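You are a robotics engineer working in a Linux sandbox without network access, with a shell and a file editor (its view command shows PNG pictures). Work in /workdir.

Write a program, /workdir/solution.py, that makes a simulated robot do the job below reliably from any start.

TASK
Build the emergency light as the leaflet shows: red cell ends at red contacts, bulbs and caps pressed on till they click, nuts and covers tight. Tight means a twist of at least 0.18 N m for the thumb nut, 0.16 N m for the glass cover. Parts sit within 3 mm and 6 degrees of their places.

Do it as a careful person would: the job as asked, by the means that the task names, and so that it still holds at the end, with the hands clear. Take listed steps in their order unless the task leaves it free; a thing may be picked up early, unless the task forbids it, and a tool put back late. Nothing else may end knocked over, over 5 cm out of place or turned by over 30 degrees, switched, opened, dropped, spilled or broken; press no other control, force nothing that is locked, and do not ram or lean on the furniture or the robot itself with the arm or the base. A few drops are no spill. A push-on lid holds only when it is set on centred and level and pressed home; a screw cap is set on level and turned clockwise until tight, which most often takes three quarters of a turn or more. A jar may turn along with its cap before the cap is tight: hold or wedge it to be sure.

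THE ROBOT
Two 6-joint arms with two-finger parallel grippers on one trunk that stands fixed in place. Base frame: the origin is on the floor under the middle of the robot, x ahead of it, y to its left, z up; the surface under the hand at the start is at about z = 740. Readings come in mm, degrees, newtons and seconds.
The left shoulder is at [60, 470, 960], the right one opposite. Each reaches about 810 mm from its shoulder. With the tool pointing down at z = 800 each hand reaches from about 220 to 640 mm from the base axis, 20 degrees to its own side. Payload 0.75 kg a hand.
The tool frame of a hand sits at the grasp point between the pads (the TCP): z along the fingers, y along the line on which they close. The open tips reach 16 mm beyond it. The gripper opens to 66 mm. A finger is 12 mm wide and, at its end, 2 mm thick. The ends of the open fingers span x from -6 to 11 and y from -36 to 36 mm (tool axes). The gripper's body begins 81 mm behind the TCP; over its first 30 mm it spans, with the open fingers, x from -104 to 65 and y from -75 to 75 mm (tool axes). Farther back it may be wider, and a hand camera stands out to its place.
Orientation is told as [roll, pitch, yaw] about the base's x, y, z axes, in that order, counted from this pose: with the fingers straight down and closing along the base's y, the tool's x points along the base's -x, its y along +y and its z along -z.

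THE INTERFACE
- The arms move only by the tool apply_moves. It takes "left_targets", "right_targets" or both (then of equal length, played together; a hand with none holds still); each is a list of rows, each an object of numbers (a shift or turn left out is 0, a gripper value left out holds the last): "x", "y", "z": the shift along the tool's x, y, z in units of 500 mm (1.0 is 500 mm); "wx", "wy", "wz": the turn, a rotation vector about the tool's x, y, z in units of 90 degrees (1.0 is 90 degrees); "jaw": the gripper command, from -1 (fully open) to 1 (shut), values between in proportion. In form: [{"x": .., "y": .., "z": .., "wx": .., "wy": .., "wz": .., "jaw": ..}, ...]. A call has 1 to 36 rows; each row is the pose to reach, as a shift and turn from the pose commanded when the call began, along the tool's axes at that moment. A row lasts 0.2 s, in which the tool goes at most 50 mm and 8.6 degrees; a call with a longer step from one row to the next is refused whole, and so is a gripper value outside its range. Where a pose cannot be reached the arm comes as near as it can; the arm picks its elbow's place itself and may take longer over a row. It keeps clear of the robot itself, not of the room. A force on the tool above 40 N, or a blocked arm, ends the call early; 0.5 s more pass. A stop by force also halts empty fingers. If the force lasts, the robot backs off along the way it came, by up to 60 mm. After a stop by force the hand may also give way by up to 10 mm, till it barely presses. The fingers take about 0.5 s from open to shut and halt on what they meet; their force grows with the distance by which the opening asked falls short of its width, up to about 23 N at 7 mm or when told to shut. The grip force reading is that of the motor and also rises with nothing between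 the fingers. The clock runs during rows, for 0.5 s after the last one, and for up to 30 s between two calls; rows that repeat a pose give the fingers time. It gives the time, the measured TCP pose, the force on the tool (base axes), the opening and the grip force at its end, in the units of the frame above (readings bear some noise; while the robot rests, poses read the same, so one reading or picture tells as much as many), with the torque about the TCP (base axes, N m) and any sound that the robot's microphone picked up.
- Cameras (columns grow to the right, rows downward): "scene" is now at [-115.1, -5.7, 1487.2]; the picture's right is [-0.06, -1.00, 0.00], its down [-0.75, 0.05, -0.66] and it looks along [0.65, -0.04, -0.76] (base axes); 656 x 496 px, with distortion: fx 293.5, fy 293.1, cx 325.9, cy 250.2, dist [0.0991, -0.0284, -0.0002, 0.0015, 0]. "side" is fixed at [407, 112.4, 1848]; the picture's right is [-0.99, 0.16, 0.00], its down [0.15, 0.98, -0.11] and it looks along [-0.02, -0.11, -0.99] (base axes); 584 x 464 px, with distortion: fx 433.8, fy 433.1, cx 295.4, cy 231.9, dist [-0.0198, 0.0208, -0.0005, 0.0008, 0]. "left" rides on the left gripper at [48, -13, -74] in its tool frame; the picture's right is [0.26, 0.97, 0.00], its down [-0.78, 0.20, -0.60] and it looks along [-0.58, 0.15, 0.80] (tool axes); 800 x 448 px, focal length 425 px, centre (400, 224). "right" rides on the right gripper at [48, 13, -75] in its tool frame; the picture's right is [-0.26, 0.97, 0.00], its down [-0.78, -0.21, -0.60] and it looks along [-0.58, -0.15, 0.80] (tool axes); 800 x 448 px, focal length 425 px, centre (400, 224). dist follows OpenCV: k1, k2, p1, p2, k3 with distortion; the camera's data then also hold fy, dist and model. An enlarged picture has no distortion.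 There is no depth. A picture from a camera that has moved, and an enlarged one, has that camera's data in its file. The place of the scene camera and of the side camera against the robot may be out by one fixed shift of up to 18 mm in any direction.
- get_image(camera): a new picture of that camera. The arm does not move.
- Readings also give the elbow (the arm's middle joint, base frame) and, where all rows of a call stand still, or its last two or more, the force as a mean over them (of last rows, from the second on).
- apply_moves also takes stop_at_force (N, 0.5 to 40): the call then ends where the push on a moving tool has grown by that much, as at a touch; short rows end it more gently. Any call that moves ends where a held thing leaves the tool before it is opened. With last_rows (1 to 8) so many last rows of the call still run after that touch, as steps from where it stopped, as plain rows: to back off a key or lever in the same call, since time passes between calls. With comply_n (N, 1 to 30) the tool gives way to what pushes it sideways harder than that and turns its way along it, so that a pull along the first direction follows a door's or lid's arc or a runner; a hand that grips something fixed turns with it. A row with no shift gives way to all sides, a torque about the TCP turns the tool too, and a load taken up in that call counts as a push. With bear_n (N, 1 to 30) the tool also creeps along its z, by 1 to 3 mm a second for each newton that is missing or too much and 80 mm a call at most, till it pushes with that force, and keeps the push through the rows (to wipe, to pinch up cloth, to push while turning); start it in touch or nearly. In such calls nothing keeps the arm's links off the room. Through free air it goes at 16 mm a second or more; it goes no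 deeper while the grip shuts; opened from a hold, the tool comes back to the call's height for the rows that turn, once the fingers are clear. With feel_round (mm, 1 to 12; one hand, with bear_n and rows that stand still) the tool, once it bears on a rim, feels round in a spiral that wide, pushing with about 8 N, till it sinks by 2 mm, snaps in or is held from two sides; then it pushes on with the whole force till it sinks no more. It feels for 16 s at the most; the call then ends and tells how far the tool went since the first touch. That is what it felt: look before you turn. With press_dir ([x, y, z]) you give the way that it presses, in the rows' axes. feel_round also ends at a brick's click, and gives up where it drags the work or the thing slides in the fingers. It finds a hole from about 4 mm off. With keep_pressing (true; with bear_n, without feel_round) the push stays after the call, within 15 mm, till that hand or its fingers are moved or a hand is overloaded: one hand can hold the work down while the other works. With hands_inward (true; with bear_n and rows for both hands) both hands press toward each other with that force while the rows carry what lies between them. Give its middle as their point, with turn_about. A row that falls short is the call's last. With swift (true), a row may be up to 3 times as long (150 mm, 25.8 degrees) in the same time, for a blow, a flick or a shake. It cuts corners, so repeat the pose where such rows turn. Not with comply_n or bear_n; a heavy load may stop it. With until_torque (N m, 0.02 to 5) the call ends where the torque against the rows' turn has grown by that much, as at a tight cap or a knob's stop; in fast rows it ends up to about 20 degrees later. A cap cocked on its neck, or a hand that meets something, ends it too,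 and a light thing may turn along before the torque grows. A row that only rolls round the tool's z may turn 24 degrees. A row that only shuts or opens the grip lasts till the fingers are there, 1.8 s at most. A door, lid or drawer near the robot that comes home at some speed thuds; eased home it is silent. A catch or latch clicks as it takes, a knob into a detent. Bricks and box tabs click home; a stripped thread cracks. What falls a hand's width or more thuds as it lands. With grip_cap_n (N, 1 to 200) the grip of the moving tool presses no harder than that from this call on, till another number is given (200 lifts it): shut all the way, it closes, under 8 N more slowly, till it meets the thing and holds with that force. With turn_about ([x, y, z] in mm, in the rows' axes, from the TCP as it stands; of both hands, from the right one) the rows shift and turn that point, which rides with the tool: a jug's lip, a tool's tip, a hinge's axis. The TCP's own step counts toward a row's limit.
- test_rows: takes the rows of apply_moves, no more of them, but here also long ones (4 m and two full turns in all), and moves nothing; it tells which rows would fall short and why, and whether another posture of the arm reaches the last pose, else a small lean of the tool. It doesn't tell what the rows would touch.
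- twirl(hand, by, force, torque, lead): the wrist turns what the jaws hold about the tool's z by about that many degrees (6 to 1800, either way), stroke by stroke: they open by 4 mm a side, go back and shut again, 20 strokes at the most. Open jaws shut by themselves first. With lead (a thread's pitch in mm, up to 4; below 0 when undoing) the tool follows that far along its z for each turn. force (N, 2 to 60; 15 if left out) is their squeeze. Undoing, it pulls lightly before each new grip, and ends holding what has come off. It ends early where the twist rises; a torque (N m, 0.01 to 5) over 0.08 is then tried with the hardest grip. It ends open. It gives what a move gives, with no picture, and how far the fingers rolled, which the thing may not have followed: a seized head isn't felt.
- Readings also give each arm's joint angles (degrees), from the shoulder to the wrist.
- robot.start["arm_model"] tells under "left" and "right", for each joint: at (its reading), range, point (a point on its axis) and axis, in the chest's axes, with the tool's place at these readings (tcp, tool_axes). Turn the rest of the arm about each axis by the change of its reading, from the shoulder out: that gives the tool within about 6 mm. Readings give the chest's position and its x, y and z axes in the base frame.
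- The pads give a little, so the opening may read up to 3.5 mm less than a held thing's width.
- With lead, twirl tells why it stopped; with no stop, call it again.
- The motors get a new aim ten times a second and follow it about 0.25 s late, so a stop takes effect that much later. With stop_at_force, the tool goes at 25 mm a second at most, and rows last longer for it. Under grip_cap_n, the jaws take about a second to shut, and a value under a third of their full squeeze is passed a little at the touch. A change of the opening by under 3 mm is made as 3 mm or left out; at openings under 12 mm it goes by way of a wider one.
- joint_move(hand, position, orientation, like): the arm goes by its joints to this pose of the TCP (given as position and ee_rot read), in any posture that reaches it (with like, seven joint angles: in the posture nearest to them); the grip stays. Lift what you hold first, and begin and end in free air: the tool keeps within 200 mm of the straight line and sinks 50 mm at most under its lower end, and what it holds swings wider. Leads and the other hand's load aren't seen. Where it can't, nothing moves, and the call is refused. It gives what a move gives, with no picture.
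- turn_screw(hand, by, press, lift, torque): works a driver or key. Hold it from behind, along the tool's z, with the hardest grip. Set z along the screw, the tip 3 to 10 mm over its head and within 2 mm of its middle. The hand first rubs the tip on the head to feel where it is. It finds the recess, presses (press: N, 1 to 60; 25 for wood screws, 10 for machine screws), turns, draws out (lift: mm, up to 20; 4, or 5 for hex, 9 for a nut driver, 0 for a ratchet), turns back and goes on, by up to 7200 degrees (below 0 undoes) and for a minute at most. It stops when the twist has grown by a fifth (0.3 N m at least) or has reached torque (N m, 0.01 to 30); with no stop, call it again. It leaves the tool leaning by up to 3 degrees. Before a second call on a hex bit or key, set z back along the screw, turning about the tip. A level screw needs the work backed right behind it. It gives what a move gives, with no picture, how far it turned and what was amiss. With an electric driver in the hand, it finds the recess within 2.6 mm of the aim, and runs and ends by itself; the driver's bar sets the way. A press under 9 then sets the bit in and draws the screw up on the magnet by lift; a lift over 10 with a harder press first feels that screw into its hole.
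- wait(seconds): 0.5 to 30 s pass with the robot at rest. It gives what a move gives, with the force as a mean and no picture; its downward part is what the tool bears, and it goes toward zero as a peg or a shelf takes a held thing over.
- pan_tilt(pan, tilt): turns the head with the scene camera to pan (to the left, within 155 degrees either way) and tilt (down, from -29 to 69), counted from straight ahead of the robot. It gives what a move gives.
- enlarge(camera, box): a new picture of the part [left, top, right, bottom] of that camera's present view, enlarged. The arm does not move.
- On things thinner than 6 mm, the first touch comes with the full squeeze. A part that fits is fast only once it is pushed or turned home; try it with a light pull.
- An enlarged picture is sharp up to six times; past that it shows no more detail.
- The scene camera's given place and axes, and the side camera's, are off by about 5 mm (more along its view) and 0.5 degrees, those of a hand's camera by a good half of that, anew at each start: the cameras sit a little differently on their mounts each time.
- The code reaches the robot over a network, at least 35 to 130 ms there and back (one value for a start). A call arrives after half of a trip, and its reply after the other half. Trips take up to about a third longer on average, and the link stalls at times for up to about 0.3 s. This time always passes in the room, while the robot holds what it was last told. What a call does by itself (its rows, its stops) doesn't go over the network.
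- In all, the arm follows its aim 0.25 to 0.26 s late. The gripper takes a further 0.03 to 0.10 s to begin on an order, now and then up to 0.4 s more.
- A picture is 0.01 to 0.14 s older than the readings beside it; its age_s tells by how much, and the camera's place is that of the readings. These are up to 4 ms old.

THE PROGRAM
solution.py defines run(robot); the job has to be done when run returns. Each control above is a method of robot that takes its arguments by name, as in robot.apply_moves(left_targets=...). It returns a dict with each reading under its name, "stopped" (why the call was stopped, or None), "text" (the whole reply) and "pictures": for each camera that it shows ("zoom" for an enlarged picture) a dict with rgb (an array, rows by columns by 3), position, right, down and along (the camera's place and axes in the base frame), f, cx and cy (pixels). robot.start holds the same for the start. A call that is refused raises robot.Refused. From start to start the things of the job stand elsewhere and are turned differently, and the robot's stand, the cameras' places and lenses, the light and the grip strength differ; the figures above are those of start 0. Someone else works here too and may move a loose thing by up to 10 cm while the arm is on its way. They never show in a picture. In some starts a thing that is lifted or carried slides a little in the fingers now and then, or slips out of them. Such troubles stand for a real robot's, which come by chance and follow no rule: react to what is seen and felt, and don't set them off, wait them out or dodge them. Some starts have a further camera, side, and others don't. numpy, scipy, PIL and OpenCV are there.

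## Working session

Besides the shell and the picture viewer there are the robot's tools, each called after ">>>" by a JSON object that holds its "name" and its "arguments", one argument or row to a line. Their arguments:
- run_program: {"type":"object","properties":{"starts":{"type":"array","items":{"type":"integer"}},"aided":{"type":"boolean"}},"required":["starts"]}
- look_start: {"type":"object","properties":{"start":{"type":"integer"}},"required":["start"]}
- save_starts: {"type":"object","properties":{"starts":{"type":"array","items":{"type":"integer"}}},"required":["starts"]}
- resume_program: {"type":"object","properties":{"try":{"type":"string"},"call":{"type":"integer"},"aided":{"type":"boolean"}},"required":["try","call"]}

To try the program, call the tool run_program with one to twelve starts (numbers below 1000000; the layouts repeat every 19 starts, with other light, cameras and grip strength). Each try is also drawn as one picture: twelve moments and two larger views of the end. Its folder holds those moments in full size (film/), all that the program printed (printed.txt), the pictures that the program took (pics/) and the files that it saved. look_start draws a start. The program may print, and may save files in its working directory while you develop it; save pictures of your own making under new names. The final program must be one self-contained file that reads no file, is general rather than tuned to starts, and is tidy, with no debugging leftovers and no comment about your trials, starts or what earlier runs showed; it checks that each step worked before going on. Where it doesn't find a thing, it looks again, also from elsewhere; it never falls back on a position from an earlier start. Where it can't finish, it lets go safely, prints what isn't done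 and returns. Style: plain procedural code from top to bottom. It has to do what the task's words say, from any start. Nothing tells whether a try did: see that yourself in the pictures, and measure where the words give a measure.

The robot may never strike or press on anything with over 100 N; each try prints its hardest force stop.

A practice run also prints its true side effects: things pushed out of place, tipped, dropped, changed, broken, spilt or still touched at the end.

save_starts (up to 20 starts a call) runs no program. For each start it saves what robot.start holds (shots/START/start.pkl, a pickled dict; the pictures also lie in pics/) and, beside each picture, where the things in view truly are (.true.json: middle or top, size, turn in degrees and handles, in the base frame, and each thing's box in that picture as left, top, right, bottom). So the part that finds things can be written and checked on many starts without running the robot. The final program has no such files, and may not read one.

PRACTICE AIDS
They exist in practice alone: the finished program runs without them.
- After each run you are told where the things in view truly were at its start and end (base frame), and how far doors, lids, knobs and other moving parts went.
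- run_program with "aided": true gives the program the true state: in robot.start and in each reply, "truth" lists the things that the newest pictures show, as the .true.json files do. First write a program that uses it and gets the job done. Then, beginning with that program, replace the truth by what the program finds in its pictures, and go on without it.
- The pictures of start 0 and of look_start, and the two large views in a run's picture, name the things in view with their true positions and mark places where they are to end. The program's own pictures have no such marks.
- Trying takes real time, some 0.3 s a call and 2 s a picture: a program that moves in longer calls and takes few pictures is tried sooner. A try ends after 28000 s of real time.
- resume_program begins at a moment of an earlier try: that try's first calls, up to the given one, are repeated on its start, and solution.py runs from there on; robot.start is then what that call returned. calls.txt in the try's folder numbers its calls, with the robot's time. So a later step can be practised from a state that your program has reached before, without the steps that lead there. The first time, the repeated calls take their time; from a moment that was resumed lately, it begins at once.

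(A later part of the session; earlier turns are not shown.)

```bash
cd /workdir; cat dev/p3_shapes.py dev/p4_find.py dev/p5_room.py
```

```text
# ---------------------------------------------------------------- the things of the job, in mm

FLOOR_Z, WALL_Z, STUD_X, LAMP_X, PEG_Y, PLATE_Z, BLOCK_Z = 12.6, 44.0, 130.0, 62.0, 16.0, 4.0, 19.9
CELL_X = (-86.0, -53.0, -20.0, 13.0)
POCKETS = {'surge module': (83.0, 28.0, 11.6, 14.6), 'mains terminal': (83.0, -26.0, 11.6, 18.6), 'charger module': (46.0, 0.0, 9.6, 35.6)}
ALONG_X = frame(turn(y=90), (0, 0, 9))


def housing_shape():
    solids = [box(FLOOR, 0, 0, 4.5, FLOOR_Z, 111, 56)]
    for s in (-1, 1):
        solids += [box(ORANGE, 0, 58 * s, 4, WALL_Z, 115, 2), box(ORANGE, 113 * s, 0, 4, WALL_Z, 2, 60),
                   box(ORANGE, 122.5 * s, 0, 30.5, WALL_Z, 7.5, 12), tube(ORANGE, STUD_X * s, 0, 30.5, WALL_Z, 12),
                   tube(STEEL, STUD_X * s, 0, WALL_Z, 59.8, 3)]
        for i, x in enumerate(CELL_X):
            solids.append(box(RED if (s > 0) == (i % 2 == 0) else BLACK, x, 36.27 * s, FLOOR_Z, FLOOR_Z + 14.4, 7.56, 2.65))
            solids += [box(BLACK, x + side, 22 * s, FLOOR_Z, FLOOR_Z + 8.7, 1.25, 2.7) for side in (-10.9, 10.9)]
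        for x, y, a, b in POCKETS.values():
            solids += [box(BLACK, x + (a + 0.87) * s, y, FLOOR_Z, FLOOR_Z + 4.05, 0.87, b + 1.73),
                       box(BLACK, x, y + (b + 0.87) * s, FLOOR_Z, FLOOR_Z + 4.05, a + 1.73, 0.87)]
    return solids


def plate_shape():
    solids = [box(ORANGE, 0, 0, 0, PLATE_Z, 115, 60), box(ORANGE, 0, 0, PLATE_Z, BLOCK_Z, 12, 28), box(RED, 0, -42.2, PLATE_Z, PLATE_Z + 0.1, 15, 6)]
    for s in (-1, 1):
        solids += [box(ORANGE, 120.6 * s, 0, 0, PLATE_Z, 5.6, 12), tube(ORANGE, STUD_X * s, 0, 0, PLATE_Z, 12, 4),
                   box(ORANGE, 128.1 * s, 7.9, 0, PLATE_Z, 1.9, 4.1), box(ORANGE, 128.1 * s, -7.9, 0, PLATE_Z, 1.9, 4.1),
                   tube(ORANGE, LAMP_X * s, 0, PLATE_Z, 13.7, 24, 21.3), tube(STEEL, LAMP_X * s, 0, 13.7, 13.8, 24, 21.3),
                   tube(WHITE, LAMP_X * s, 0, PLATE_Z, 11, 6), tube(STEEL, 0, PEG_Y * s, BLOCK_Z, 25.6, 3.4),
                   tube(GREEN if s > 0 else RED, 0, PEG_Y * s, BLOCK_Z, BLOCK_Z + 0.1, 10.4)]
    return solids


def part(solids, half, height, keys, count, fold, model=np.eye(4), rough=None):
    """Half sizes and height as it stands, telling materials, how many there are, and after how many degrees it looks the same."""
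    return dict(solids=np.array(solids, float), rough=np.array(rough or solids, float), half=half, height=height, keys=keys, count=count, fold=fold, model=model)


KINDS = {
    'housing': part(housing_shape(), (142, 60), 44, [ORANGE, FLOOR], 1, 360),
    'front plate': part(plate_shape(), (142, 60), 20, [ORANGE], 1, 360),
    'cell': part([tube(TABLE, 0, 0, -32.4, -32.3, 8.9), tube(GREEN, 0, 0, -32.3, 20.6, 9), tube(RED, 0, 0, 20.6, 32.3, 9)],
                 (32.5, 9), 18, [GREEN], 4, 360, ALONG_X),
    'charger module': part([box(BLACK, 0, 0, 0, 27.3, 8.95, 34.95)], (9, 35), 28, [BLACK], 1, 180),
    'surge module': part([box(BLUE, 0, 0, 0, 23.7, 10.9, 13.9)], (11, 14), 24, [BLUE], 1, 180),
    'mains terminal': part([box(WHITE, 0, 0, 0, 17.9, 10.9, 17.9)] + [tube(BRASS, x, y, 17.9, 18.6, 3.2) for x in (-5, 5) for y in (-11, 0, 11)],
                           (11, 18), 18, [WHITE], 1, 180),
    'thumb nut': part([tube(BRASS, 0, 0, 13, 23.5, 12.55, 3.7), tube(BLACK, 0, 0, 13, 23.4, 3.7), tube(BRASS, 0, 0, 2.5, 13, 7.3), tube(BRASS, 0, 0, 0, 2.5, 8.9)],
                      (12.8, 12.8), 24, [BRASS], 2, 0),
    'green cap': part([tube(GREEN, 0, 0, z0, z1, radius) for z0, z1, radius in
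                       ((0, 11.5, 7.5), (11.5, 13.2, 6.8), (13.2, 14.8, 5.7), (14.8, 15.8, 4.2), (15.8, 16.5, 2.4))], (7.5, 7.5), 17, [GREEN], 1, 0),
    'red cap': part([tube(RED, 0, 0, 0, 11.8, 9.5), tube(RED, 0, 0, 11.8, 14.8, 7.5)], (9.5, 9.5), 15, [RED], 1, 0),
    'bulb': part([tube(WHITE, 0, 0, 0, 25.8, 14.85), tube(YELLOW, 0, 0, 25.8, 25.9, 8.25)], (15, 15), 26, [WHITE, YELLOW], 2, 0),
    'reflector': part([tube(MIRROR, 0, 0, 0, 33.9, 20.5, 19.6), tube(SHADE, 0, 0, 0, 33.9, 19.6, 18.65), tube(STEEL, 0, 0, 33.9, 34, 20.5, 18.65),
                       tube(SHADE, 0, 0, 0, 1, 18.65, 16.6)],
                      (20.5, 20.5), 34, [SHADE, BLACK], 2, 0, rough=[tube(TABLE, 0, 0, 0, 33.9, 19.4), tube(SHADE, 0, 0, 33.9, 34, 19.4)]),
    'glass cover': part([tube(BLACK, 0, 0, 0, 20, 27.7), tube(BLACK, 0, 0, 20, 39.9, 28.1), tube(GLASS, 0, 0, 39.9, 40, 23.6)],
                        (28.5, 28.5), 40, [BLACK, GLASS], 2, 0)}

# A finger as two convex pieces: the blade and the knuckle, with y counted from its gripping face.
FINGER = (np.array([(x, y, 16) for x in (-3.3, 8.5) for y in (0, 2)] + [(x, y, -55) for x in (-16.5, 26) for y in (0.5, 27)], float),
          np.array([(23, 3, -38.5), (23, 15, -38.5), (34, 3, -58), (34, 48, -58), (-10, 3, -55), (-10, 34, -55)], float))


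def finger_outlines(view, T, gap):
    return [cv2.convexHull(project(view, carry(T, (piece + (0, gap / 2, 0)) * (1, s, 1))).astype(np.float32))[:, 0]
            for piece in FINGER for s in (-1, 1)]


# ---------------------------------------------------------------- finding things

PLATFORM_X, PLATFORM_Z, STAND_Z = 172.0, 833.0, 12.0


def plan_view(views, low, high):
    """The views of one camera as one picture that looks straight down, with a pixel for each millimetre of the table."""
    eye = views[0]['T'][:3, 3]
    T, f = frame(np.diag([1.0, -1.0, -1.0]), eye), eye[2] - TABLE_Z
    nearest = max(low[0], eye[0] + (PLATFORM_X + 3 - eye[0]) * f / max(eye[2] - PLATFORM_Z, 1) if eye[0] < PLATFORM_X else PLATFORM_X)
    x, y = np.meshgrid(np.arange(int(min(nearest, high[0] - 40)), int(high[0])), np.arange(int(high[1]), int(low[1]), -1))
    ground = np.stack([x, y, np.full(x.shape, TABLE_Z)], -1)
    rgb, seen = np.zeros(x.shape + (3,), np.uint8), np.zeros(x.shape, bool)
    gain = np.median([view['gain'] for view in views], 0)
    for view in views:
        clear = np.ones(view['rgb'].shape[:2], np.uint8)
        for hull in view['blind']:
            cv2.fillConvexPoly(clear, hull.astype(np.int32), 0)
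        pixels = project(view, ground).astype(np.float32)
        inside = cv2.remap(cv2.erode(clear, np.ones((9, 9)), borderValue=0), pixels, None, cv2.INTER_NEAREST) > 0
        rgb[inside & ~seen] = sample(cv2.blur(view['rgb'], (2, 2) if view['f'] > 1.8 * f else (1, 1)), pixels)[inside & ~seen]
        seen |= inside
    plan = make_view(rgb, T, f, (eye[0] - x[0, 0], y[0, 0] - eye[1]), gain=gain)
    return dict(plan, seen=seen, rough=True)


def likeness(plan, materials):
    """From 0 to 1 for each pixel: how much it looks like one of the materials."""
    best = 0
    for tint in plan['tints'][list(materials)].reshape(-1, 3):
        off = cv2.transform((plan['tint'] - tint) ** 2, np.float32([[1 / 0.4 ** 2, 1 / 0.22 ** 2, 1 / 0.22 ** 2]]))
        best = np.maximum(best, 1 / (1 + off * off / 4))
    return best * plan['seen']


def bare_table(plan):
    """The pixels that show the table top, in light or in shade."""
    off = plan['tint'] - plan['tints'][TABLE, 0]
    return plan['seen'] & (off[..., 0] > -0.75) & (off[..., 0] < 0.35) & (np.abs(off[..., 1]) < 0.2) & (np.abs(off[..., 2]) < 0.15)


def table_top(plan):
    """The pixels within the table's edges, as far as they show."""
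    bare = cv2.morphologyEx(bare_table(plan).astype(np.uint8), cv2.MORPH_OPEN, np.ones((21, 21)), borderValue=0)
    return cv2.fillConvexPoly(np.zeros_like(bare), cv2.convexHull(cv2.findNonZero(bare)), 1) > 0 if bare.any() else bare > 0


def body(thing, rough=False):
    kind = KINDS[thing['kind']]
    return kind['rough' if rough else 'solids'], thing['pose'] @ kind['model']


def reach_of(thing):
    return float(np.hypot(*KINDS[thing['kind']]['half'])) if KINDS[thing['kind']]['fold'] else KINDS[thing['kind']]['half'][0]


def neighbours(thing, things):
    """The shapes of the things that are near enough to hide this one or to lie behind it."""
    return [body(other) for other in things if other is not thing
            and np.linalg.norm(other['pose'][:2, 3] - thing['pose'][:2, 3]) < reach_of(other) + reach_of(thing) + 45]


def refit(views, thing, things, spread, reaches, **options):
    """Fits a thing to the views; gives its pose and the share of its edges that were found."""
    T, quality, _ = fit(views, *body(thing, 'rough' in views[0]), neighbours(thing, things), spread, reaches, **options)
    return T @ inverse(KINDS[thing['kind']]['model']), quality


def covered(plan, things):
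    """The pixels that the things take up."""
    mask = np.zeros(plan['seen'].shape, np.uint8)
    for thing in things:
        (a, b), height = KINDS[thing['kind']]['half'], KINDS[thing['kind']]['height']
        hulls = [[(x, y, z) for x in (-a, a) for y in (-b, b) for z in (0, height)]]
        if a > 100:
            hulls = [[(x, y, z) for x in (-c, c) for y in (-d, d) for z in (0, height)] for c, d in ((115, 60), (142, 12))]
        elif not KINDS[thing['kind']]['fold']:
            hulls = [[(a * np.cos(t), a * np.sin(t), z) for t in np.arange(0, 6.3, 0.5) for z in (0, height)]]
        for hull in hulls:
            cv2.fillConvexPoly(mask, cv2.convexHull(project(plan, carry(thing['pose'], hull)).round().astype(np.int32)), 1)
    return mask > 0


def detect(plan, name, known, foot=None):
    """Candidates of one kind in a plan view, best first: patches of its colours whose edges fit its shape."""
    kind = KINDS[name]
    narrow, wide, large = min(kind['half']), max(kind['half']), max(kind['half']) > 100
    bare = bare_table(plan)
    own = likeness(plan, kind['keys']) * (table_top(plan) & ~bare) * (cv2.dilate(covered(plan, known).astype(np.uint8), np.ones((3, 3))) == 0)
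    spot = min(0.55 * narrow + 0.15 * wide, 35)
    density, surround = (cv2.GaussianBlur(own.astype(np.float32), (0, 0), width, borderType=cv2.BORDER_CONSTANT) for width in (spot, min(2.5 * spot, 80)))
    table = cv2.blur(bare.astype(np.float32), (int(2.6 * wide + 30),) * 2)
    promise = (density - 0.8 * surround) * np.minimum(table + 0.1, 0.6)
    peaks = (promise >= cv2.dilate(promise, np.ones((int(1.5 * narrow) | 1,) * 2))) & (density > 0.15) & (table > 0.12)
    rows, columns = np.nonzero(peaks)
    order = np.argsort(-promise[peaks])[:3 if large else kind['count'] + 5]
    foot = foot or TABLE_Z + {'front plate': STAND_Z, 'cell': 2}.get(name, 0)
    found = []
    for pixel in np.c_[columns, rows][order]:
        x, y, _ = on_level(plan, pixel, foot + (1.0 if name == 'reflector' else 0.6) * kind['height'])
        guesses = [dict(kind=name, pose=level(x, y, foot, yaw)) for yaw in np.arange(0, kind['fold'] or 1, 10 if large else 15)]
        others = neighbours(guesses[0], known)
        tries = [shift_search(plan, *body(guess, True), others, *((72, 6.0, 140) if large else (12 + 0.25 * wide, 2.0, 70))) for guess in guesses]
        fits = []
        for _, T in sorted(tries, key=lambda t: -t[0])[:4 if large else 3]:
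            thing = dict(kind=name, pose=T @ inverse(kind['model']))
            thing['pose'], thing['score'] = refit([plan], thing, known, (30, 30, 30, 0.3, 0.3, 8) if large else (9, 9, 3, 0.3, 0.3, 8),
                                                  (10, 7, 5, 3) if large else (4, 3), spacing=4.0 if large else 2.5)
            fits.append(thing)
        found.append(max(fits, key=lambda thing: thing['score']))
    return sorted(found, key=lambda thing: -thing['score'])


def overlap(thing, other):
    """Whether two things would stand in each other."""
    for a, b in ((thing, other), (other, thing)):
        inside = np.abs(carry(inverse(b['pose']), a['pose'][:3, 3])[:2]) - KINDS[b['kind']]['half']
        if inside.max() < 0.6 * min(KINDS[a['kind']]['half']) and not (min(KINDS[b['kind']]['half']) > 50 and inside[0] > -25):
            return True
    return False


def standing(thing):
    """A candidate's score, less a share for each time that a hand has looked for it there in vain."""
    return thing['score'] - 0.2 * sum(miss['kind'] == thing['kind'] and overlap(miss, thing) for miss in world['misses'])


def recognise(plan, names, known):
    """The things of these kinds that a plan view shows besides the known ones: the surest are taken first."""
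    found = []
    for group in [['front plate'], ['housing'], ['glass cover', 'cell', 'bulb', 'mains terminal', 'surge module'],
                  ['charger module', 'thumb nut', 'green cap', 'red cap', 'reflector']]:
        wanted = [name for name in group if name in names and sum(thing['kind'] == name for thing in known) < KINDS[name]['count']]
        candidates = [thing for name in wanted for thing in detect(plan, name, known + found)]
        for thing in sorted(candidates, key=standing, reverse=True):
            room = KINDS[thing['kind']]['count'] - sum(other['kind'] == thing['kind'] for other in known + found)
            if room > 0 and thing['score'] > 0.5 and not any(overlap(thing, other) for other in known + found):
                found.append(thing)
    return found


def scene_views():
    """Enlarged pictures of the scene camera that together cover the table."""
    camera = world['scene']
    corners = carry(inverse(camera_pose(camera)), [(x, y, TABLE_Z) for x in (175, 500, 830) for y in (-620, 0, 720)])
    lens = np.array([[camera['f'], 0, camera['cx']], [0, camera['f'], camera['cy']], [0, 0, 1]])
    pixels = cv2.projectPoints(corners, np.zeros(3), np.zeros(3), lens, np.array(camera.get('dist', np.zeros(5))))[0][:, 0]
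    size = np.array(camera['rgb'].shape[1::-1])
    low, high = np.maximum(pixels.min(0), 0), np.minimum(pixels.max(0), size)
    tiles = np.ceil((high - low) / (0.72 * camera['f'])).astype(int)
    views = []
    for tile in np.ndindex(*tiles):
        corner = low + (high - low) * tile / tiles
        area = np.r_[np.maximum(corner - 3, 0), np.minimum(corner + (high - low) / tiles + 3, size)]
        picture = ask('enlarge', camera='scene', box=area.tolist())['pictures']['zoom']
        views.append(make_view(picture['rgb'], shifted(camera_pose(picture), world['scene_shift']), picture['f'], (picture['cx'] - 0.5, picture['cy'] - 0.5)))
    return views


def hand_view(hand):
    picture = ask('get_image', camera=hand)['pictures'][hand]
    view = make_view(picture['rgb'], tool(hand) @ camera_mount(hand), picture['f'], (picture['cx'] - 0.5, picture['cy'] - 0.5))
    view['blind'] = finger_outlines(view, tool(hand), opening(hand))
    return view


# ---------------------------------------------------------------- room to move

def things_of(name):
    return [thing for thing in world['things'] if thing['kind'] == name]


def loose(name):
    """The things of a kind that may be taken next: one that has missed its seat goes first."""
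    things = [thing for thing in things_of(name) if 'seat' not in thing]
    return [thing for thing in things if 'astray' in thing] or things


def built():
    """The housing and all that sits in it."""
    return [thing for thing in world['things'] if 'seat' in thing]


def map_room(plan):
    """Notes the heights of what stands on the table besides the things of the job: low racks and stands, tall cards and boxes."""
    taken = cv2.dilate(covered(plan, world['things']).astype(np.uint8), np.ones((15, 15))) > 0
    other = cv2.morphologyEx((~bare_table(plan) & ~taken).astype(np.uint8), cv2.MORPH_OPEN, np.ones((5, 5)))
    stand = covered(plan, [world['stand']])
    tall = cv2.morphologyEx(other * ~stand, cv2.MORPH_OPEN, np.ones((75, 75)))
    tall[:, :max(int(project(plan, (500, 0, TABLE_Z))[0]), 0)] = 0
    slope = np.minimum(30 + 3.0 * cv2.distanceTransform(cv2.dilate(tall, np.ones((25, 25))), cv2.DIST_L2, 3), 300)
    heights = np.where(slope > 30, slope, np.where(stand, 12.0, 5.0) * other)
    world['room'] = dict(plan=plan, heights=heights, bare=(heights == 0) & ~taken)


def pixels_at(plan, points):
    """The rows and columns of a plan view that show the table under the points."""
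    pixels = project(plan, np.asarray(points) * (1, 1, 0) + TABLE_Z * UP)
    return tuple(np.clip(pixels.round().astype(int), 0, np.array(plan['seen'].shape[::-1]) - 1).T[::-1])


def room_height(points):
    heights = world['room']['heights'][pixels_at(world['room']['plan'], points)]
    return np.where(points[:, 0] < PLATFORM_X + 4, PLATFORM_Z, TABLE_Z + heights)


def distance_to(solids, T, points):
    """About how far the nearest of the points is from the solids."""
    local = carry(inverse(T), points)[:, None]
    dx, dy, z = np.abs(local[..., 0] - solids[:, 1]), np.abs(local[..., 1] - solids[:, 2]), local[..., 2]
    radius, a, b = np.hypot(dx, dy), solids[:, 5], solids[:, 6]
    flat = np.where(solids[:, 0], np.maximum(radius - a, np.where(b > 0, b - radius, -99)), np.maximum(dx - a, dy - b))
    return np.maximum(flat, np.maximum(solids[:, 3] - z, z - solids[:, 4])).min()


def clearance(points, ignore=()):
    """How far the points stay from everything on the table, up to 30 mm."""
    least = min((points[:, 2] - room_height(points)).min(), 30)
    for thing in world['things']:
        if not any(thing is other for other in ignore):
            offset = points - thing['pose'][:3, 3]
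            near = (np.hypot(offset[:, 0], offset[:, 1]) < reach_of(thing) + 30) & (offset[:, 2] < KINDS[thing['kind']]['height'] + 50)
            if near.any():
                least = min(least, distance_to(*body(thing), points[near]))
    return least


def finger_skin(gap):
    """Points on the two fingers, in the tool frame."""
    back = np.array([0, 4, 9, 14, 20, 27, 35, 45, 57, 71.0])
    return np.array([((-3.4 - 0.19 * b) * (1 - u) + (8.5 + 0.25 * b) * u, s * (gap / 2 + v * (2 + 0.35 * b)), 16 - b)
                     for b in back for u in (0, 0.5, 1) for v in (0, 1) for s in (-1, 1)])


# The rail of the fingers, the camera, the block behind the hand and the wrist.
BODY_SKIN = np.array([(x, y, z) for xs, ys, zs in (((-22, 22), np.linspace(-76, 76, 9), (-64, -92)), ((38, 52, 66), (-27, 0, 27), (-70, -97)),
                                                   ((-55, -82, -110), (-28, 0, 28), (-101, -140)), ((-38, 38), (-38, 38), (-130, -190)))
                      for x in xs for y in ys for z in zs], float)


def hand_clearance(T, gap, ignore=()):
    """The room round the fingers; the body of the hand has to have 6 mm more."""
    return min(clearance(carry(T, finger_skin(gap)), ignore), clearance(carry(T, BODY_SKIN)) - 6)


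def way_clearance(hand, poses):
    """The least room that the hand and what it holds have on the way through the poses."""
    stops = [joints(hand)] + [joints_for(hand, T) for T in poses]
    held, least = arms[hand]['held'], 30
    for first, last in zip(stops, stops[1:]):
        count = rows_needed(hand, first, last, 25) + 1
        for i in range(1, count + 1):
            T = true_pose(hand, first + (last - first) * i / count)
            least = min(least, hand_clearance(T, opening(hand), [held]))
            if held:
                least = min(least, clearance(carry(T @ arms[hand]['grip'], foot_of(held)), [held]))
    return least


def foot_of(thing):
    """Points round the foot of a thing, in its own frame."""
    kind = KINDS[thing['kind']]
    a, b = kind['half']
    if not kind['fold']:
        return np.array([(a * np.cos(t), a * np.sin(t), 0) for t in np.linspace(0, 2 * np.pi, 13)] + [(0, 0, 0)])
    points = np.array([(x, y, 0) for x in np.linspace(-a, a, int(a / 5) + 2) for y in np.linspace(-b, b, int(b / 5) + 2)])
    return points[(np.abs(points[:, 0]) < 118) | (np.abs(points[:, 1]) < 15)]


def within_reach(hand, T):
    """The pose, or the nearest one towards the shoulder that the hand can reach."""
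    inward = (SHOULDER[hand] - T[:3, 3]) * (1, 1, 0)
    poses = (shifted(T, inward / np.linalg.norm(inward) * step) for step in range(0, 200, 5))
    return next((pose for pose in poses if reachable(hand, pose)), T)


def go(hand, T, gap=None):
    """Brings the hand through free air to a pose: directly, or else higher and nearer to the robot."""
    start = tool(hand)
    middle = true_pose(hand, (joints(hand) + joints_for(hand, T)) / 2)
    detours = [[]] + [[shifted(pose, (min(-back, 0) * (pose[0, 3] > 400), 0, rise)) for pose in poses]
                      for rise, back in ((35, 0), (70, 0), (70, 70), (120, 130)) for poses in ([middle], [start, T], [start, middle, T])]
    best, route = -np.inf, [T]
    for detour in detours:
        poses = [within_reach(hand, pose) for pose in detour] + [T]
        room = way_clearance(hand, poses)
        if room > best + 3:
            best, route = room, poses
        if best > 14:
            break
    note('route', len(route), best) if len(route) > 1 or best < 14 else None
    for pose in route:
        travel(hand, pose, gap)


def park(hand):
    """Moves a hand out of the other's way and out of the scene camera's view."""
    T = frame(attitude(30 * SIDE[hand]), (270, 700 * SIDE[hand], 960))
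    if np.linalg.norm(tool(hand)[:3, 3] - T[:3, 3]) > 40:
        (go if 'room' in world else travel)(hand, T)


def make_way(hand):
    park(HANDS[1 - HANDS.index(hand)])
```

```bash
cd /workdir; cat dev/p6_calib.py dev/p7_plan.py
```

```text
# ---------------------------------------------------------------- trimming the arms and cameras

TRIM_SPREAD = np.array([1, 1, 1, 3, 3, 3, 5, 5, 5, 3, 3, 3, 0.4, 0.4, 0.4])


def attitude(yaw, tilt=0.0, lean=0.0):
    """Fingers down, then leant about the tool's x, tilted about its y and turned about the vertical."""
    return turn(z=yaw) @ turn(y=tilt) @ turn(x=lean) @ FINGERS_DOWN


def look_pose(hand, point, R, distance):
    """The pose in which the hand's camera has the point just above the middle of its picture."""
    mount = camera_mount(hand)
    return frame(R, point - R @ (mount[:3, :3] @ (0, -0.12 * distance, distance) + mount[:3, 3]))


def varied_looks(hand, points, count):
    """Poses that look at the points with the joints as different as can be."""
    poses = [look_pose(hand, point, attitude(yaw, tilt, lean), distance) for point in points for yaw in range(-180, 180, 30)
             for tilt in (-20, 0, 25) for lean in (-25, 0, 25) for distance in (215, 290)]
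    poses = [T for T in poses if T[2, 3] > 865 and T[0, 3] > 260 and reachable(hand, T) and hand_clearance(T, 66) > 20]
    if not poses:
        return []
    angles = np.array([joints_for(hand, T) for T in poses]) / (20, 30, 40, 25, 25, 70)
    chosen = [np.linalg.norm(angles - angles.mean(0), axis=1).argmin()]
    while len(chosen) < count:
        chosen.append(np.linalg.norm(angles[:, None] - angles[chosen], axis=2).min(1).argmax())
    return [poses[i] for i in chosen[:1] + sorted(chosen[1:], key=lambda i: angles[i, 5])]


def sight(view, thing, doubt):
    """Fits a large thing freely to one view in which it may be off by so many pixels; gives pose, share of edges and weights."""
    solids, T = body(thing)
    tries = [shift_search(view, solids, nudged(T, (0, 0, 0, 0, 0, yaw)), (), doubt, doubt / 18) for yaw in (-4, 0, 4)]
    T, quality, firmness = fit([view], solids, max(tries, key=lambda t: t[0])[1], (), (30, 30, 30, 6, 6, 6), (16, 12, 8, 5, 3, 3))
    spread = np.linalg.inv(firmness + 1e-4 * np.eye(6)) + np.diag([0.6] * 3 + [0.2] * 3) ** 2
    return T, quality, np.linalg.cholesky(np.linalg.inv(spread)).T


def solve_trims(sightings, landmarks, guesses):
    """Sets the trims of both arms and the places of the landmarks so that all sightings agree; gives each one's misfit."""
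    def unpack(values):
        trims = dict(zip(HANDS, values[:30].reshape(2, 15) * TRIM_SPREAD))
        common = np.r_[values[30:32] * 12, 0, 0, 0, values[32]]
        return trims, [nudged(T, common + (4 * x, 4 * y, 0, 0, 0, yaw)) for T, (x, y, yaw) in zip(guesses, values[33:].reshape(-1, 3))]

    def misfit(values):
        trims, poses = unpack(values)
        return np.concatenate([weights @ gap_between(true_pose(hand, q, trims[hand]) @ camera_mount(hand, trims[hand]) @ seen, poses[number])
                               for hand, q, number, seen, weights in sightings] + [values])
    result = least_squares(misfit, np.zeros(33 + 3 * len(landmarks)), loss='soft_l1', f_scale=2.5, xtol=1e-4)
    trims, poses = unpack(result.x)
    for hand in HANDS:
        arms[hand]['trim'] = trims[hand]
    for thing, T in zip(landmarks, poses):
        thing['pose'] = T
    return np.linalg.norm(result.fun[:6 * len(sightings)].reshape(-1, 6), axis=1)


def calibrate():
    """Each hand looks at the housing and the plate from many sides; that tells where its fingers and camera truly are."""
    landmarks = things_of('housing') + things_of('front plate')
    guesses, sightings = [thing['pose'] for thing in landmarks], []
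    for hand in HANDS:
        points = [thing['pose'][:3, 3] + (0, 50 * SIDE[hand], 15) for thing in landmarks]
        for T in varied_looks(hand, points, 9):
            try:
                go(hand, T)
            except Trouble:
                continue
            view = hand_view(hand)
            known = sum(sighting[0] == hand for sighting in sightings)
            for number, thing in enumerate(landmarks):
                seen, quality, weights = sight(view, thing, 120 if known < 2 else 60)
                note('sight', hand, number, quality, gap_between(seen, thing['pose']))
                if quality > 0.6:
                    sightings.append((hand, joints(hand), number, inverse(view['T']) @ seen, weights))
            if sightings:
                misfits = solve_trims(sightings, landmarks, guesses)
        park(hand)
    if min(sum(sighting[0] == hand for sighting in sightings) for hand in HANDS) < 5:
        raise Trouble('the hands have not seen the housing and the plate well enough')
    note('misfits', misfits, [arms[hand]['trim'] for hand in HANDS])
    solve_trims([sighting for sighting, misfit in zip(sightings, misfits) if misfit < 8], landmarks, guesses)


def table_plan(views):
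    return plan_view(views, (170, -560), (860, 700))


def get_bearings():
    """Finds the housing and the plate, and trims the arms and the scene camera by them."""
    for hand in HANDS:
        park(hand)
    plan = table_plan(scene_views())
    world['things'] = recognise(plan, ['housing', 'front plate'], [])
    if len(world['things']) < 2:
        raise Trouble('the housing or the front plate is not in sight')
    world['stand'] = dict(things_of('front plate')[0])
    map_room(plan)
    seen = [thing['pose'][:3, 3] for thing in world['things']]
    for thing in world['things']:
        thing['pose'] = levelled(thing['pose'], TABLE_Z + STAND_Z * (thing['kind'] == 'front plate'))
    calibrate()
    world['scene_shift'] = np.mean([thing['pose'][:3, 3] - place for thing, place in zip(world['things'], seen)], 0)
    world['stand'] = dict(things_of('front plate')[0])
    things_of('housing')[0]['seat'] = np.eye(4)


# ---------------------------------------------------------------- keeping track of the things

def levelled(T, z=None):
    return level(T[0, 3], T[1, 3], T[2, 3] if z is None else z, heading(T))


def forget(thing):
    world['things'] = [other for other in world['things'] if other is not thing]


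def support():
    """The housing, or the plate once it covers the housing."""
    return [thing for thing in things_of('housing') + things_of('front plate') if 'seat' in thing][-1]


def move_work(pose):
    """Notes a new pose of the support, and of all that goes with it."""
    T = pose @ inverse(support()['seat'])
    for thing in built():
        thing['pose'] = T @ thing['seat']


def survey():
    """Looks the table over with the scene camera, and notes anew where the things are."""
    for hand in HANDS:
        park(hand)
    plan, base = table_plan(scene_views()), support()
    _, quality = refit([plan], base, built(), (3, 3, 3, 0.3, 0.3, 1), (4, 3))
    note('survey work', quality)
    if quality < 0.5:
        found = detect(plan, base['kind'], [], TABLE_Z + base['seat'][2, 3])
        note('refound', [thing['score'] for thing in found])
        if found and found[0]['score'] > quality + 0.1:
            move_work(levelled(found[0]['pose'], TABLE_Z + base['seat'][2, 3]))
    earlier = [thing for thing in world['things'] if 'seat' not in thing]
    world['things'] = built() + recognise(plan, KINDS, built())
    for thing in earlier:
        hidden = not bare_table(plan)[pixels_at(plan, thing['pose'][:3, 3])]
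        if hidden and len(things_of(thing['kind'])) < KINDS[thing['kind']]['count']:
            if not any(overlap(thing, other) for other in world['things'] if 'seat' not in other):
                world['things'].append(thing)
    map_room(plan)
    note('survey', [(thing['kind'][:3] + thing['kind'][-3:], thing['pose'][:2, 3].round(), thing.get('score', 0)) for thing in world['things'] if 'seat' not in thing])


def search(name):
    """Looks for a thing with the hands' cameras: first where the scene camera sees no bare table, then all over it."""
    room = world['room']
    unexplained = cv2.blur((~room['bare'] & (room['heights'] < 30)).astype(np.float32), (160, 160))
    points = [np.array((x, y, TABLE_Z)) for x in (280, 460, 640) for y in (-380, -190, 0, 190, 380, 570)]
    for point in sorted(points, key=lambda point: -unexplained[pixels_at(room['plan'], point)]):
        hand = min(HANDS, key=lambda hand: np.linalg.norm(point - SHOULDER[hand]))
        make_way(hand)
        for T in varied_looks(hand, [point], 2):
            go(hand, T, 66)
            world['things'] += recognise(plan_view([hand_view(hand)], point[:2] - 190, point[:2] + 190), KINDS, world['things'])
            note('search', point, len(world['things']))
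            if loose(name):
                return
    raise Trouble(f'no {name} is in sight')


# ---------------------------------------------------------------- choosing grips and ways

ORDER = ('cell', 'surge module', 'mains terminal', 'charger module', 'front plate', 'thumb nut',
         'green cap', 'red cap', 'bulb', 'reflector', 'glass cover')
PAD = np.array([2.5, 0.0, 11.0])
GRIP_HEIGHT = {'cell': 9, 'charger module': 16, 'surge module': 14, 'mains terminal': 12, 'thumb nut': 11,
               'green cap': 9, 'red cap': 9, 'bulb': 18, 'reflector': 24, 'glass cover': 24, 'front plate': 11, 'housing': 35}
PITCH = {'thumb nut': 1.0, 'glass cover': 2.0}
CLICKING = ('green cap', 'red cap', 'bulb')
LIFT = 42.0


def seats(name):
    """The places of a kind of thing, in the housing's frame."""
    if name == 'cell':
        return [level(x, 0, FLOOR_Z - 1.2, 90 if i % 2 == 0 else -90) for i, x in enumerate(CELL_X)]
    if name in POCKETS:
        return [level(*POCKETS[name][:2], FLOOR_Z)]
    if name in ('green cap', 'red cap'):
        return [level(0, PEG_Y if name == 'green cap' else -PEG_Y, WALL_Z + BLOCK_Z)]
    if name == 'front plate':
        return [level(0, 0, WALL_Z)]
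    return [level((STUD_X if name == 'thumb nut' else LAMP_X) * side, 0, WALL_Z + PLATE_Z) for side in (-1, 1)]


def free_seats(name):
    filled = [thing['seat'][:3, 3] for thing in built() if thing['kind'] == name]
    return [seat for seat in seats(name) if all(np.linalg.norm(seat[:3, 3] - place) > 5 for place in filled)]


def seat_pose(seat, height=0.0):
    return shifted(things_of('housing')[0]['pose'] @ seat, height * UP)


def grips(name, upright=False):
    """The ways to hold a kind of thing, the most upright first: each with its cost, its width and the tool's pose on the thing."""
    kind = KINDS[name]
    widths = {'front plate': (24, 99), 'housing': (99, 4)}.get(name, [2 * half for half in kind['half']])
    places = [(x, y) for x in (0, -35, 35, -70, 70) for y in (-58, 58)] if name == 'housing' else [(0, 0)]
    for tilt in [0] if upright else sorted(range(-48, 49, 8), key=abs):
        for x, y in places:
            for yaw in (0, 180, 90, 270) if kind['fold'] else (0,):
                width, R, pad = widths[yaw % 180 == 0], attitude(yaw, tilt), PAD * (not upright, 1, 1)
                if width < 60:
                    yield dict(cost=(tilt / 20) ** 2 + abs(tilt) / 40 + abs(x) / 100, width=width,
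                               pose=frame(R, (x, y, GRIP_HEIGHT[name] + 0.04 * abs(tilt)) - R @ pad))


def turned(T, yaws):
    return [T @ level(0, 0, 0, yaw) for yaw in yaws]


def alike(name, T):
    """The poses in which a thing looks as it does in this one."""
    return turned(T, range(0, 360, KINDS[name]['fold'] or 15))


def hover_over(T, name):
    """Where the hand looks at a thing before it takes it: with the fingertips clear of its top."""
    back = KINDS[name]['height'] - GRIP_HEIGHT[name] + 28
    return shifted(T, (UP - T[:3, 2]) / (1 - T[2, 2]) * back)


def strain(hand, T, heavy=False):
    """A cost for the posture, which is endless out of reach. A stretched arm or a straight wrist moves badly, the more so under load."""
    if not reachable(hand, T):
        return np.inf
    q = joints_for(hand, T)
    straight = max((70 if heavy else 52) - q[2], 0) / 9
    stretch = max(q[1] - 60, 0) / 6 + straight + max(straight - 0.5, 0) ** 2
    return stretch + abs(q[3]) / 60 + max(q[4] - 105, 28 - q[4], 0) / 12 + (q[5] / 150) ** 2


def best_stance(hand, thing, options):
    """The cheapest of options = [(cost, tool pose, gap)] that the hand can reach, with room for it there and above."""
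    best = (np.inf, None, None)
    for cost, T, gap in sorted(((cost + strain(hand, T, reach_of(thing) > 100), T, gap) for cost, T, gap in options), key=lambda option: option[0]):
        if cost >= best[0]:
            break
        above = [shifted(T, LIFT * UP), hover_over(T, thing['kind'])]
        cost += max(strain(hand, pose) for pose in above) / 10
        if cost < best[0]:
            room = min(hand_clearance(pose, gap, [thing]) for pose in [T, shifted(T, 0.4 * LIFT * UP)] + above)
            if room > 0.8 and cost + max(8 - room, 0) / 4 < best[0]:
                best = (cost + max(8 - room, 0) / 4, T, gap)
    return best


def pick_stance(hand, thing, grip):
    """The fingers may close on an oblong thing askew; they then turn it straight."""
    if not KINDS[thing['kind']]['fold']:
        return best_stance(hand, thing, [(0, T @ grip['pose'], min(grip['width'] + 14, 66)) for T in alike(thing['kind'], thing['pose'])])
    most = {'cell': 50, 'charger module': 40, 'front plate': 0, 'housing': 0}.get(thing['kind'], 20)
    skews, options = range(-most, most + 1, 10), []
    for skew, T in zip(skews, turned(thing['pose'], skews)):
        gaps = (gap for gap in np.arange(grip['width'] + 12, 67, 4)
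                if not skew or distance_to(*body(thing), carry(T @ grip['pose'], finger_skin(gap))) > 4.5)
        options += [(abs(skew) / 8 + (skew / 30) ** 2, T @ grip['pose'], gap) for gap in islice(gaps, 1)]
    return best_stance(hand, thing, options)


def place_stance(hand, thing, grip, goals):
    return best_stance(hand, thing, [(0, T @ grip['pose'], min(grip['width'] + 7, 66)) for T in goals])


def cheapest(plans):
    return min(plans, key=lambda plan: plan['cost'], default=dict(cost=np.inf))


def plan_carry(hand, thing, goals, upright=False):
    """The best way for one hand to take a thing and put it in one of the goal poses; its cost is endless if there is none."""
    best = dict(cost=np.inf)
    for grip in grips(thing['kind'], upright):
        if best['cost'] <= grip['cost']:
            continue
        place_cost, place, _ = place_stance(hand, thing, grip, goals)
        if grip['cost'] + place_cost < best['cost']:
            pick_cost, pick, gap = pick_stance(hand, thing, grip)
            if grip['cost'] + place_cost + pick_cost < best['cost']:
                best = dict(cost=grip['cost'] + place_cost + pick_cost, hand=hand, thing=thing, width=grip['width'], grip=grip['pose'],
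                            pick=pick, gap=gap, goal=place @ inverse(grip['pose']))
    return best


def least_cost(name, stance, upright=False):
    """The lowest cost of a stance over all grips."""
    best = np.inf
    for grip in grips(name, upright):
        if grip['cost'] < best:
            best = min(best, grip['cost'] + stance(grip)[0])
    return best


def seat_costs(name, goals):
    """How well each hand reaches the best of the goal poses."""
    thing = loose(name)[0]
    return {hand: least_cost(name, lambda grip: place_stance(hand, thing, grip, goals), name in PITCH) for hand in HANDS}


def free_spots(thing, giver, taker):
    """Places on the bare table with room round them, those that both hands reach most easily first."""
    room = world['room']
    free = room['bare'] & ~covered(room['plan'], [other for other in world['things'] if other is not thing])
    spots = np.array([(x, y, TABLE_Z) for x in range(240, 600, 10) for y in range(-500, 600, 10)])
    spare = cv2.distanceTransform(free.astype(np.uint8), cv2.DIST_L2, 3)[pixels_at(room['plan'], spots)] - reach_of(thing)
    far = [np.linalg.norm((spots - SHOULDER[hand])[:, :2], axis=1) for hand in (giver, taker)]
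    cost = (np.maximum(far[0] - 520, 0) / 60) ** 2 + (np.maximum(far[1] - 510, 0) / (25 if thing['kind'] in PITCH else 50)) ** 2
    cost += np.maximum(30 - spare, 0) / 15 + np.maximum(300 - spots[:, 0], 0) / 40 + np.linalg.norm(spots - thing['pose'][:3, 3], axis=1) / 2000
    chosen = []
    for spot in spots[spare > 4][np.argsort(cost[spare > 4])]:
        if len(chosen) < 10 and all(np.linalg.norm(spot - other) > 35 for other in chosen):
            chosen.append(spot)
    return chosen


def plan_relay(name, goals):
    """The best way to set a thing down at a spot from which a hand can take it to one of the goals."""
    places = seat_costs(name, goals)
    picks = [(least_cost(name, lambda grip: pick_stance(hand, thing, grip)), hand, thing) for hand in HANDS for thing in loose(name)]
    pairs = sorted(((cost + places[taker], giver, taker, thing) for cost, giver, thing in picks for taker in HANDS), key=lambda pair: pair[0])
    best = dict(cost=np.inf)
    for least, giver, taker, thing in pairs:
        for spot in free_spots(thing, giver, taker):
            if best['cost'] <= least + 2.5:
                break
            for pose in turned(frame(p=spot), range(0, KINDS[name]['fold'] or 1, 30)):
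                onward = plan_carry(taker, dict(thing, pose=pose), goals, name in PITCH)['cost']
                if onward < best['cost']:
                    plan = plan_carry(giver, thing, alike(name, pose))
                    best = cheapest([best, dict(plan, cost=plan['cost'] + onward)])
    return dict(best, cost=best['cost'] + 3, relay=True)


def overreach(hand, points):
    """By how many steps of 30 mm the points lie beyond the easy reach of the upright hand."""
    return np.maximum(np.linalg.norm((points - SHOULDER[hand])[..., :2], axis=-1) - 548, 0) / 30


def awkwardness(name, shifts):
    """For each shift of the housing: how badly the hands would then reach the free seats, the next ones above all."""
    total = 0
    for rank, kind in enumerate(ORDER[ORDER.index(name):]):
        weight = (2 if rank == 0 else 1) * (0.25 if ORDER.index(name) <= ORDER.index('thumb nut') < ORDER.index(kind) else 1)
        fetch = [min([(overreach(hand, thing['pose'][:3, 3]) / 2) ** 2 for thing in loose(kind)] + [2]) for hand in HANDS]
        for seat in free_seats(kind):
            over = np.array([overreach(hand, seat_pose(seat)[:3, 3] + shifts) for hand in HANDS])
            total += weight * (((over.T / 2) ** 2 + fetch).min(1) + (kind in PITCH or kind in CLICKING) * 1.5 * over.min(0) ** 2)
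    return total


def overhang(thing):
    """How far a thing has to be drawn away from the robot before it can rise past the edge of its platform."""
    return max(PLATFORM_X + 8 - carry(thing['pose'], foot_of(thing))[:, 0].min(), 0)


def slides_freely(shift):
    """Whether the housing has room all along a shift, and leaves room to lift the plate."""
    rim = np.array([(x, y) for x in np.linspace(-115, 115, 24) for y in (-60, 60)] + [(x, y) for x in (-115, 115) for y in np.linspace(-60, 60, 13)]
                   + [(x, y) for x in (-142, -128, 128, 142) for y in (-12, 0, 12)])
    length = np.linalg.norm(shift)
    ways = [(shift * share, min(0.2 * length * share - 5, 7)) for share in np.linspace(1, 0, int(length / 12) + 2)[1:-1]]
    ends = [(shift, 7)] + [(shift - (overhang(plate), 0, 0), 5) for plate in loose('front plate')]
    return all(clearance(carry(seat_pose(np.eye(4)), [(x, y, z) for x, y in rim + margin * np.sign(rim) for z in (8, 14)]) + way, built()) > 4
               for way, margin in ends + ways)


def plan_shift(name, worth):
    """The best way to slide the housing towards the hands, if it gains that much."""
    base = support()
    shifts = np.array([(x, y, 0) for x in range(-160, 41, 10) for y in range(-240, 241, 10) if np.hypot(x, y) > 35])
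    costs = awkwardness(name, shifts) + np.linalg.norm(shifts, axis=1) / 100
    for i in np.argsort(costs)[:np.sum(costs < awkwardness(name, np.zeros((1, 3))) - worth)]:
        if slides_freely(shifts[i]):
            pulling = [hand for hand in HANDS if (SHOULDER[hand] - base['pose'][:3, 3]) @ shifts[i] > 0]
            plan = cheapest(plan_carry(hand, base, [shifted(base['pose'], shifts[i])]) for hand in pulling)
            if plan['cost'] < 14:
                return plan
    return dict(cost=np.inf)


def fingertip(R):
    """The point of the fingertips that bears on a top when the tool is turned like this."""
    return np.array([2.6 - np.clip(42 * R[2, 0], -5.9, 5.9), 0, 16])


def plan_touch(thing, gap):
    """The hand and the pose in which its fingertips stand on a thing's top, as upright as can be."""
    kind = KINDS[thing['kind']]
    top, yaws = thing['pose'][:3, 3] + kind['solids'][:, 4].max() * UP, range(0, 360, 90 if kind['fold'] else 15)
    attitudes = [(tilt, attitude(heading(thing['pose']) + yaw, tilt)) for tilt in range(-40, 41, 8) for yaw in yaws]
    options = [(abs(tilt) * (0.1 if kind['fold'] else 0.4), frame(R, top - R @ fingertip(R)), gap) for tilt, R in attitudes]
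    stances = [(*best_stance(hand, thing, options), hand) for hand in HANDS]
    _, T, _, hand = min(stances, key=lambda stance: stance[0] + np.linalg.norm(tool(stance[3])[:3, 3] - top) / 800)
    if T is None:
        raise Trouble(f"no hand reaches the top of the {thing['kind']}")
    return hand, T
```

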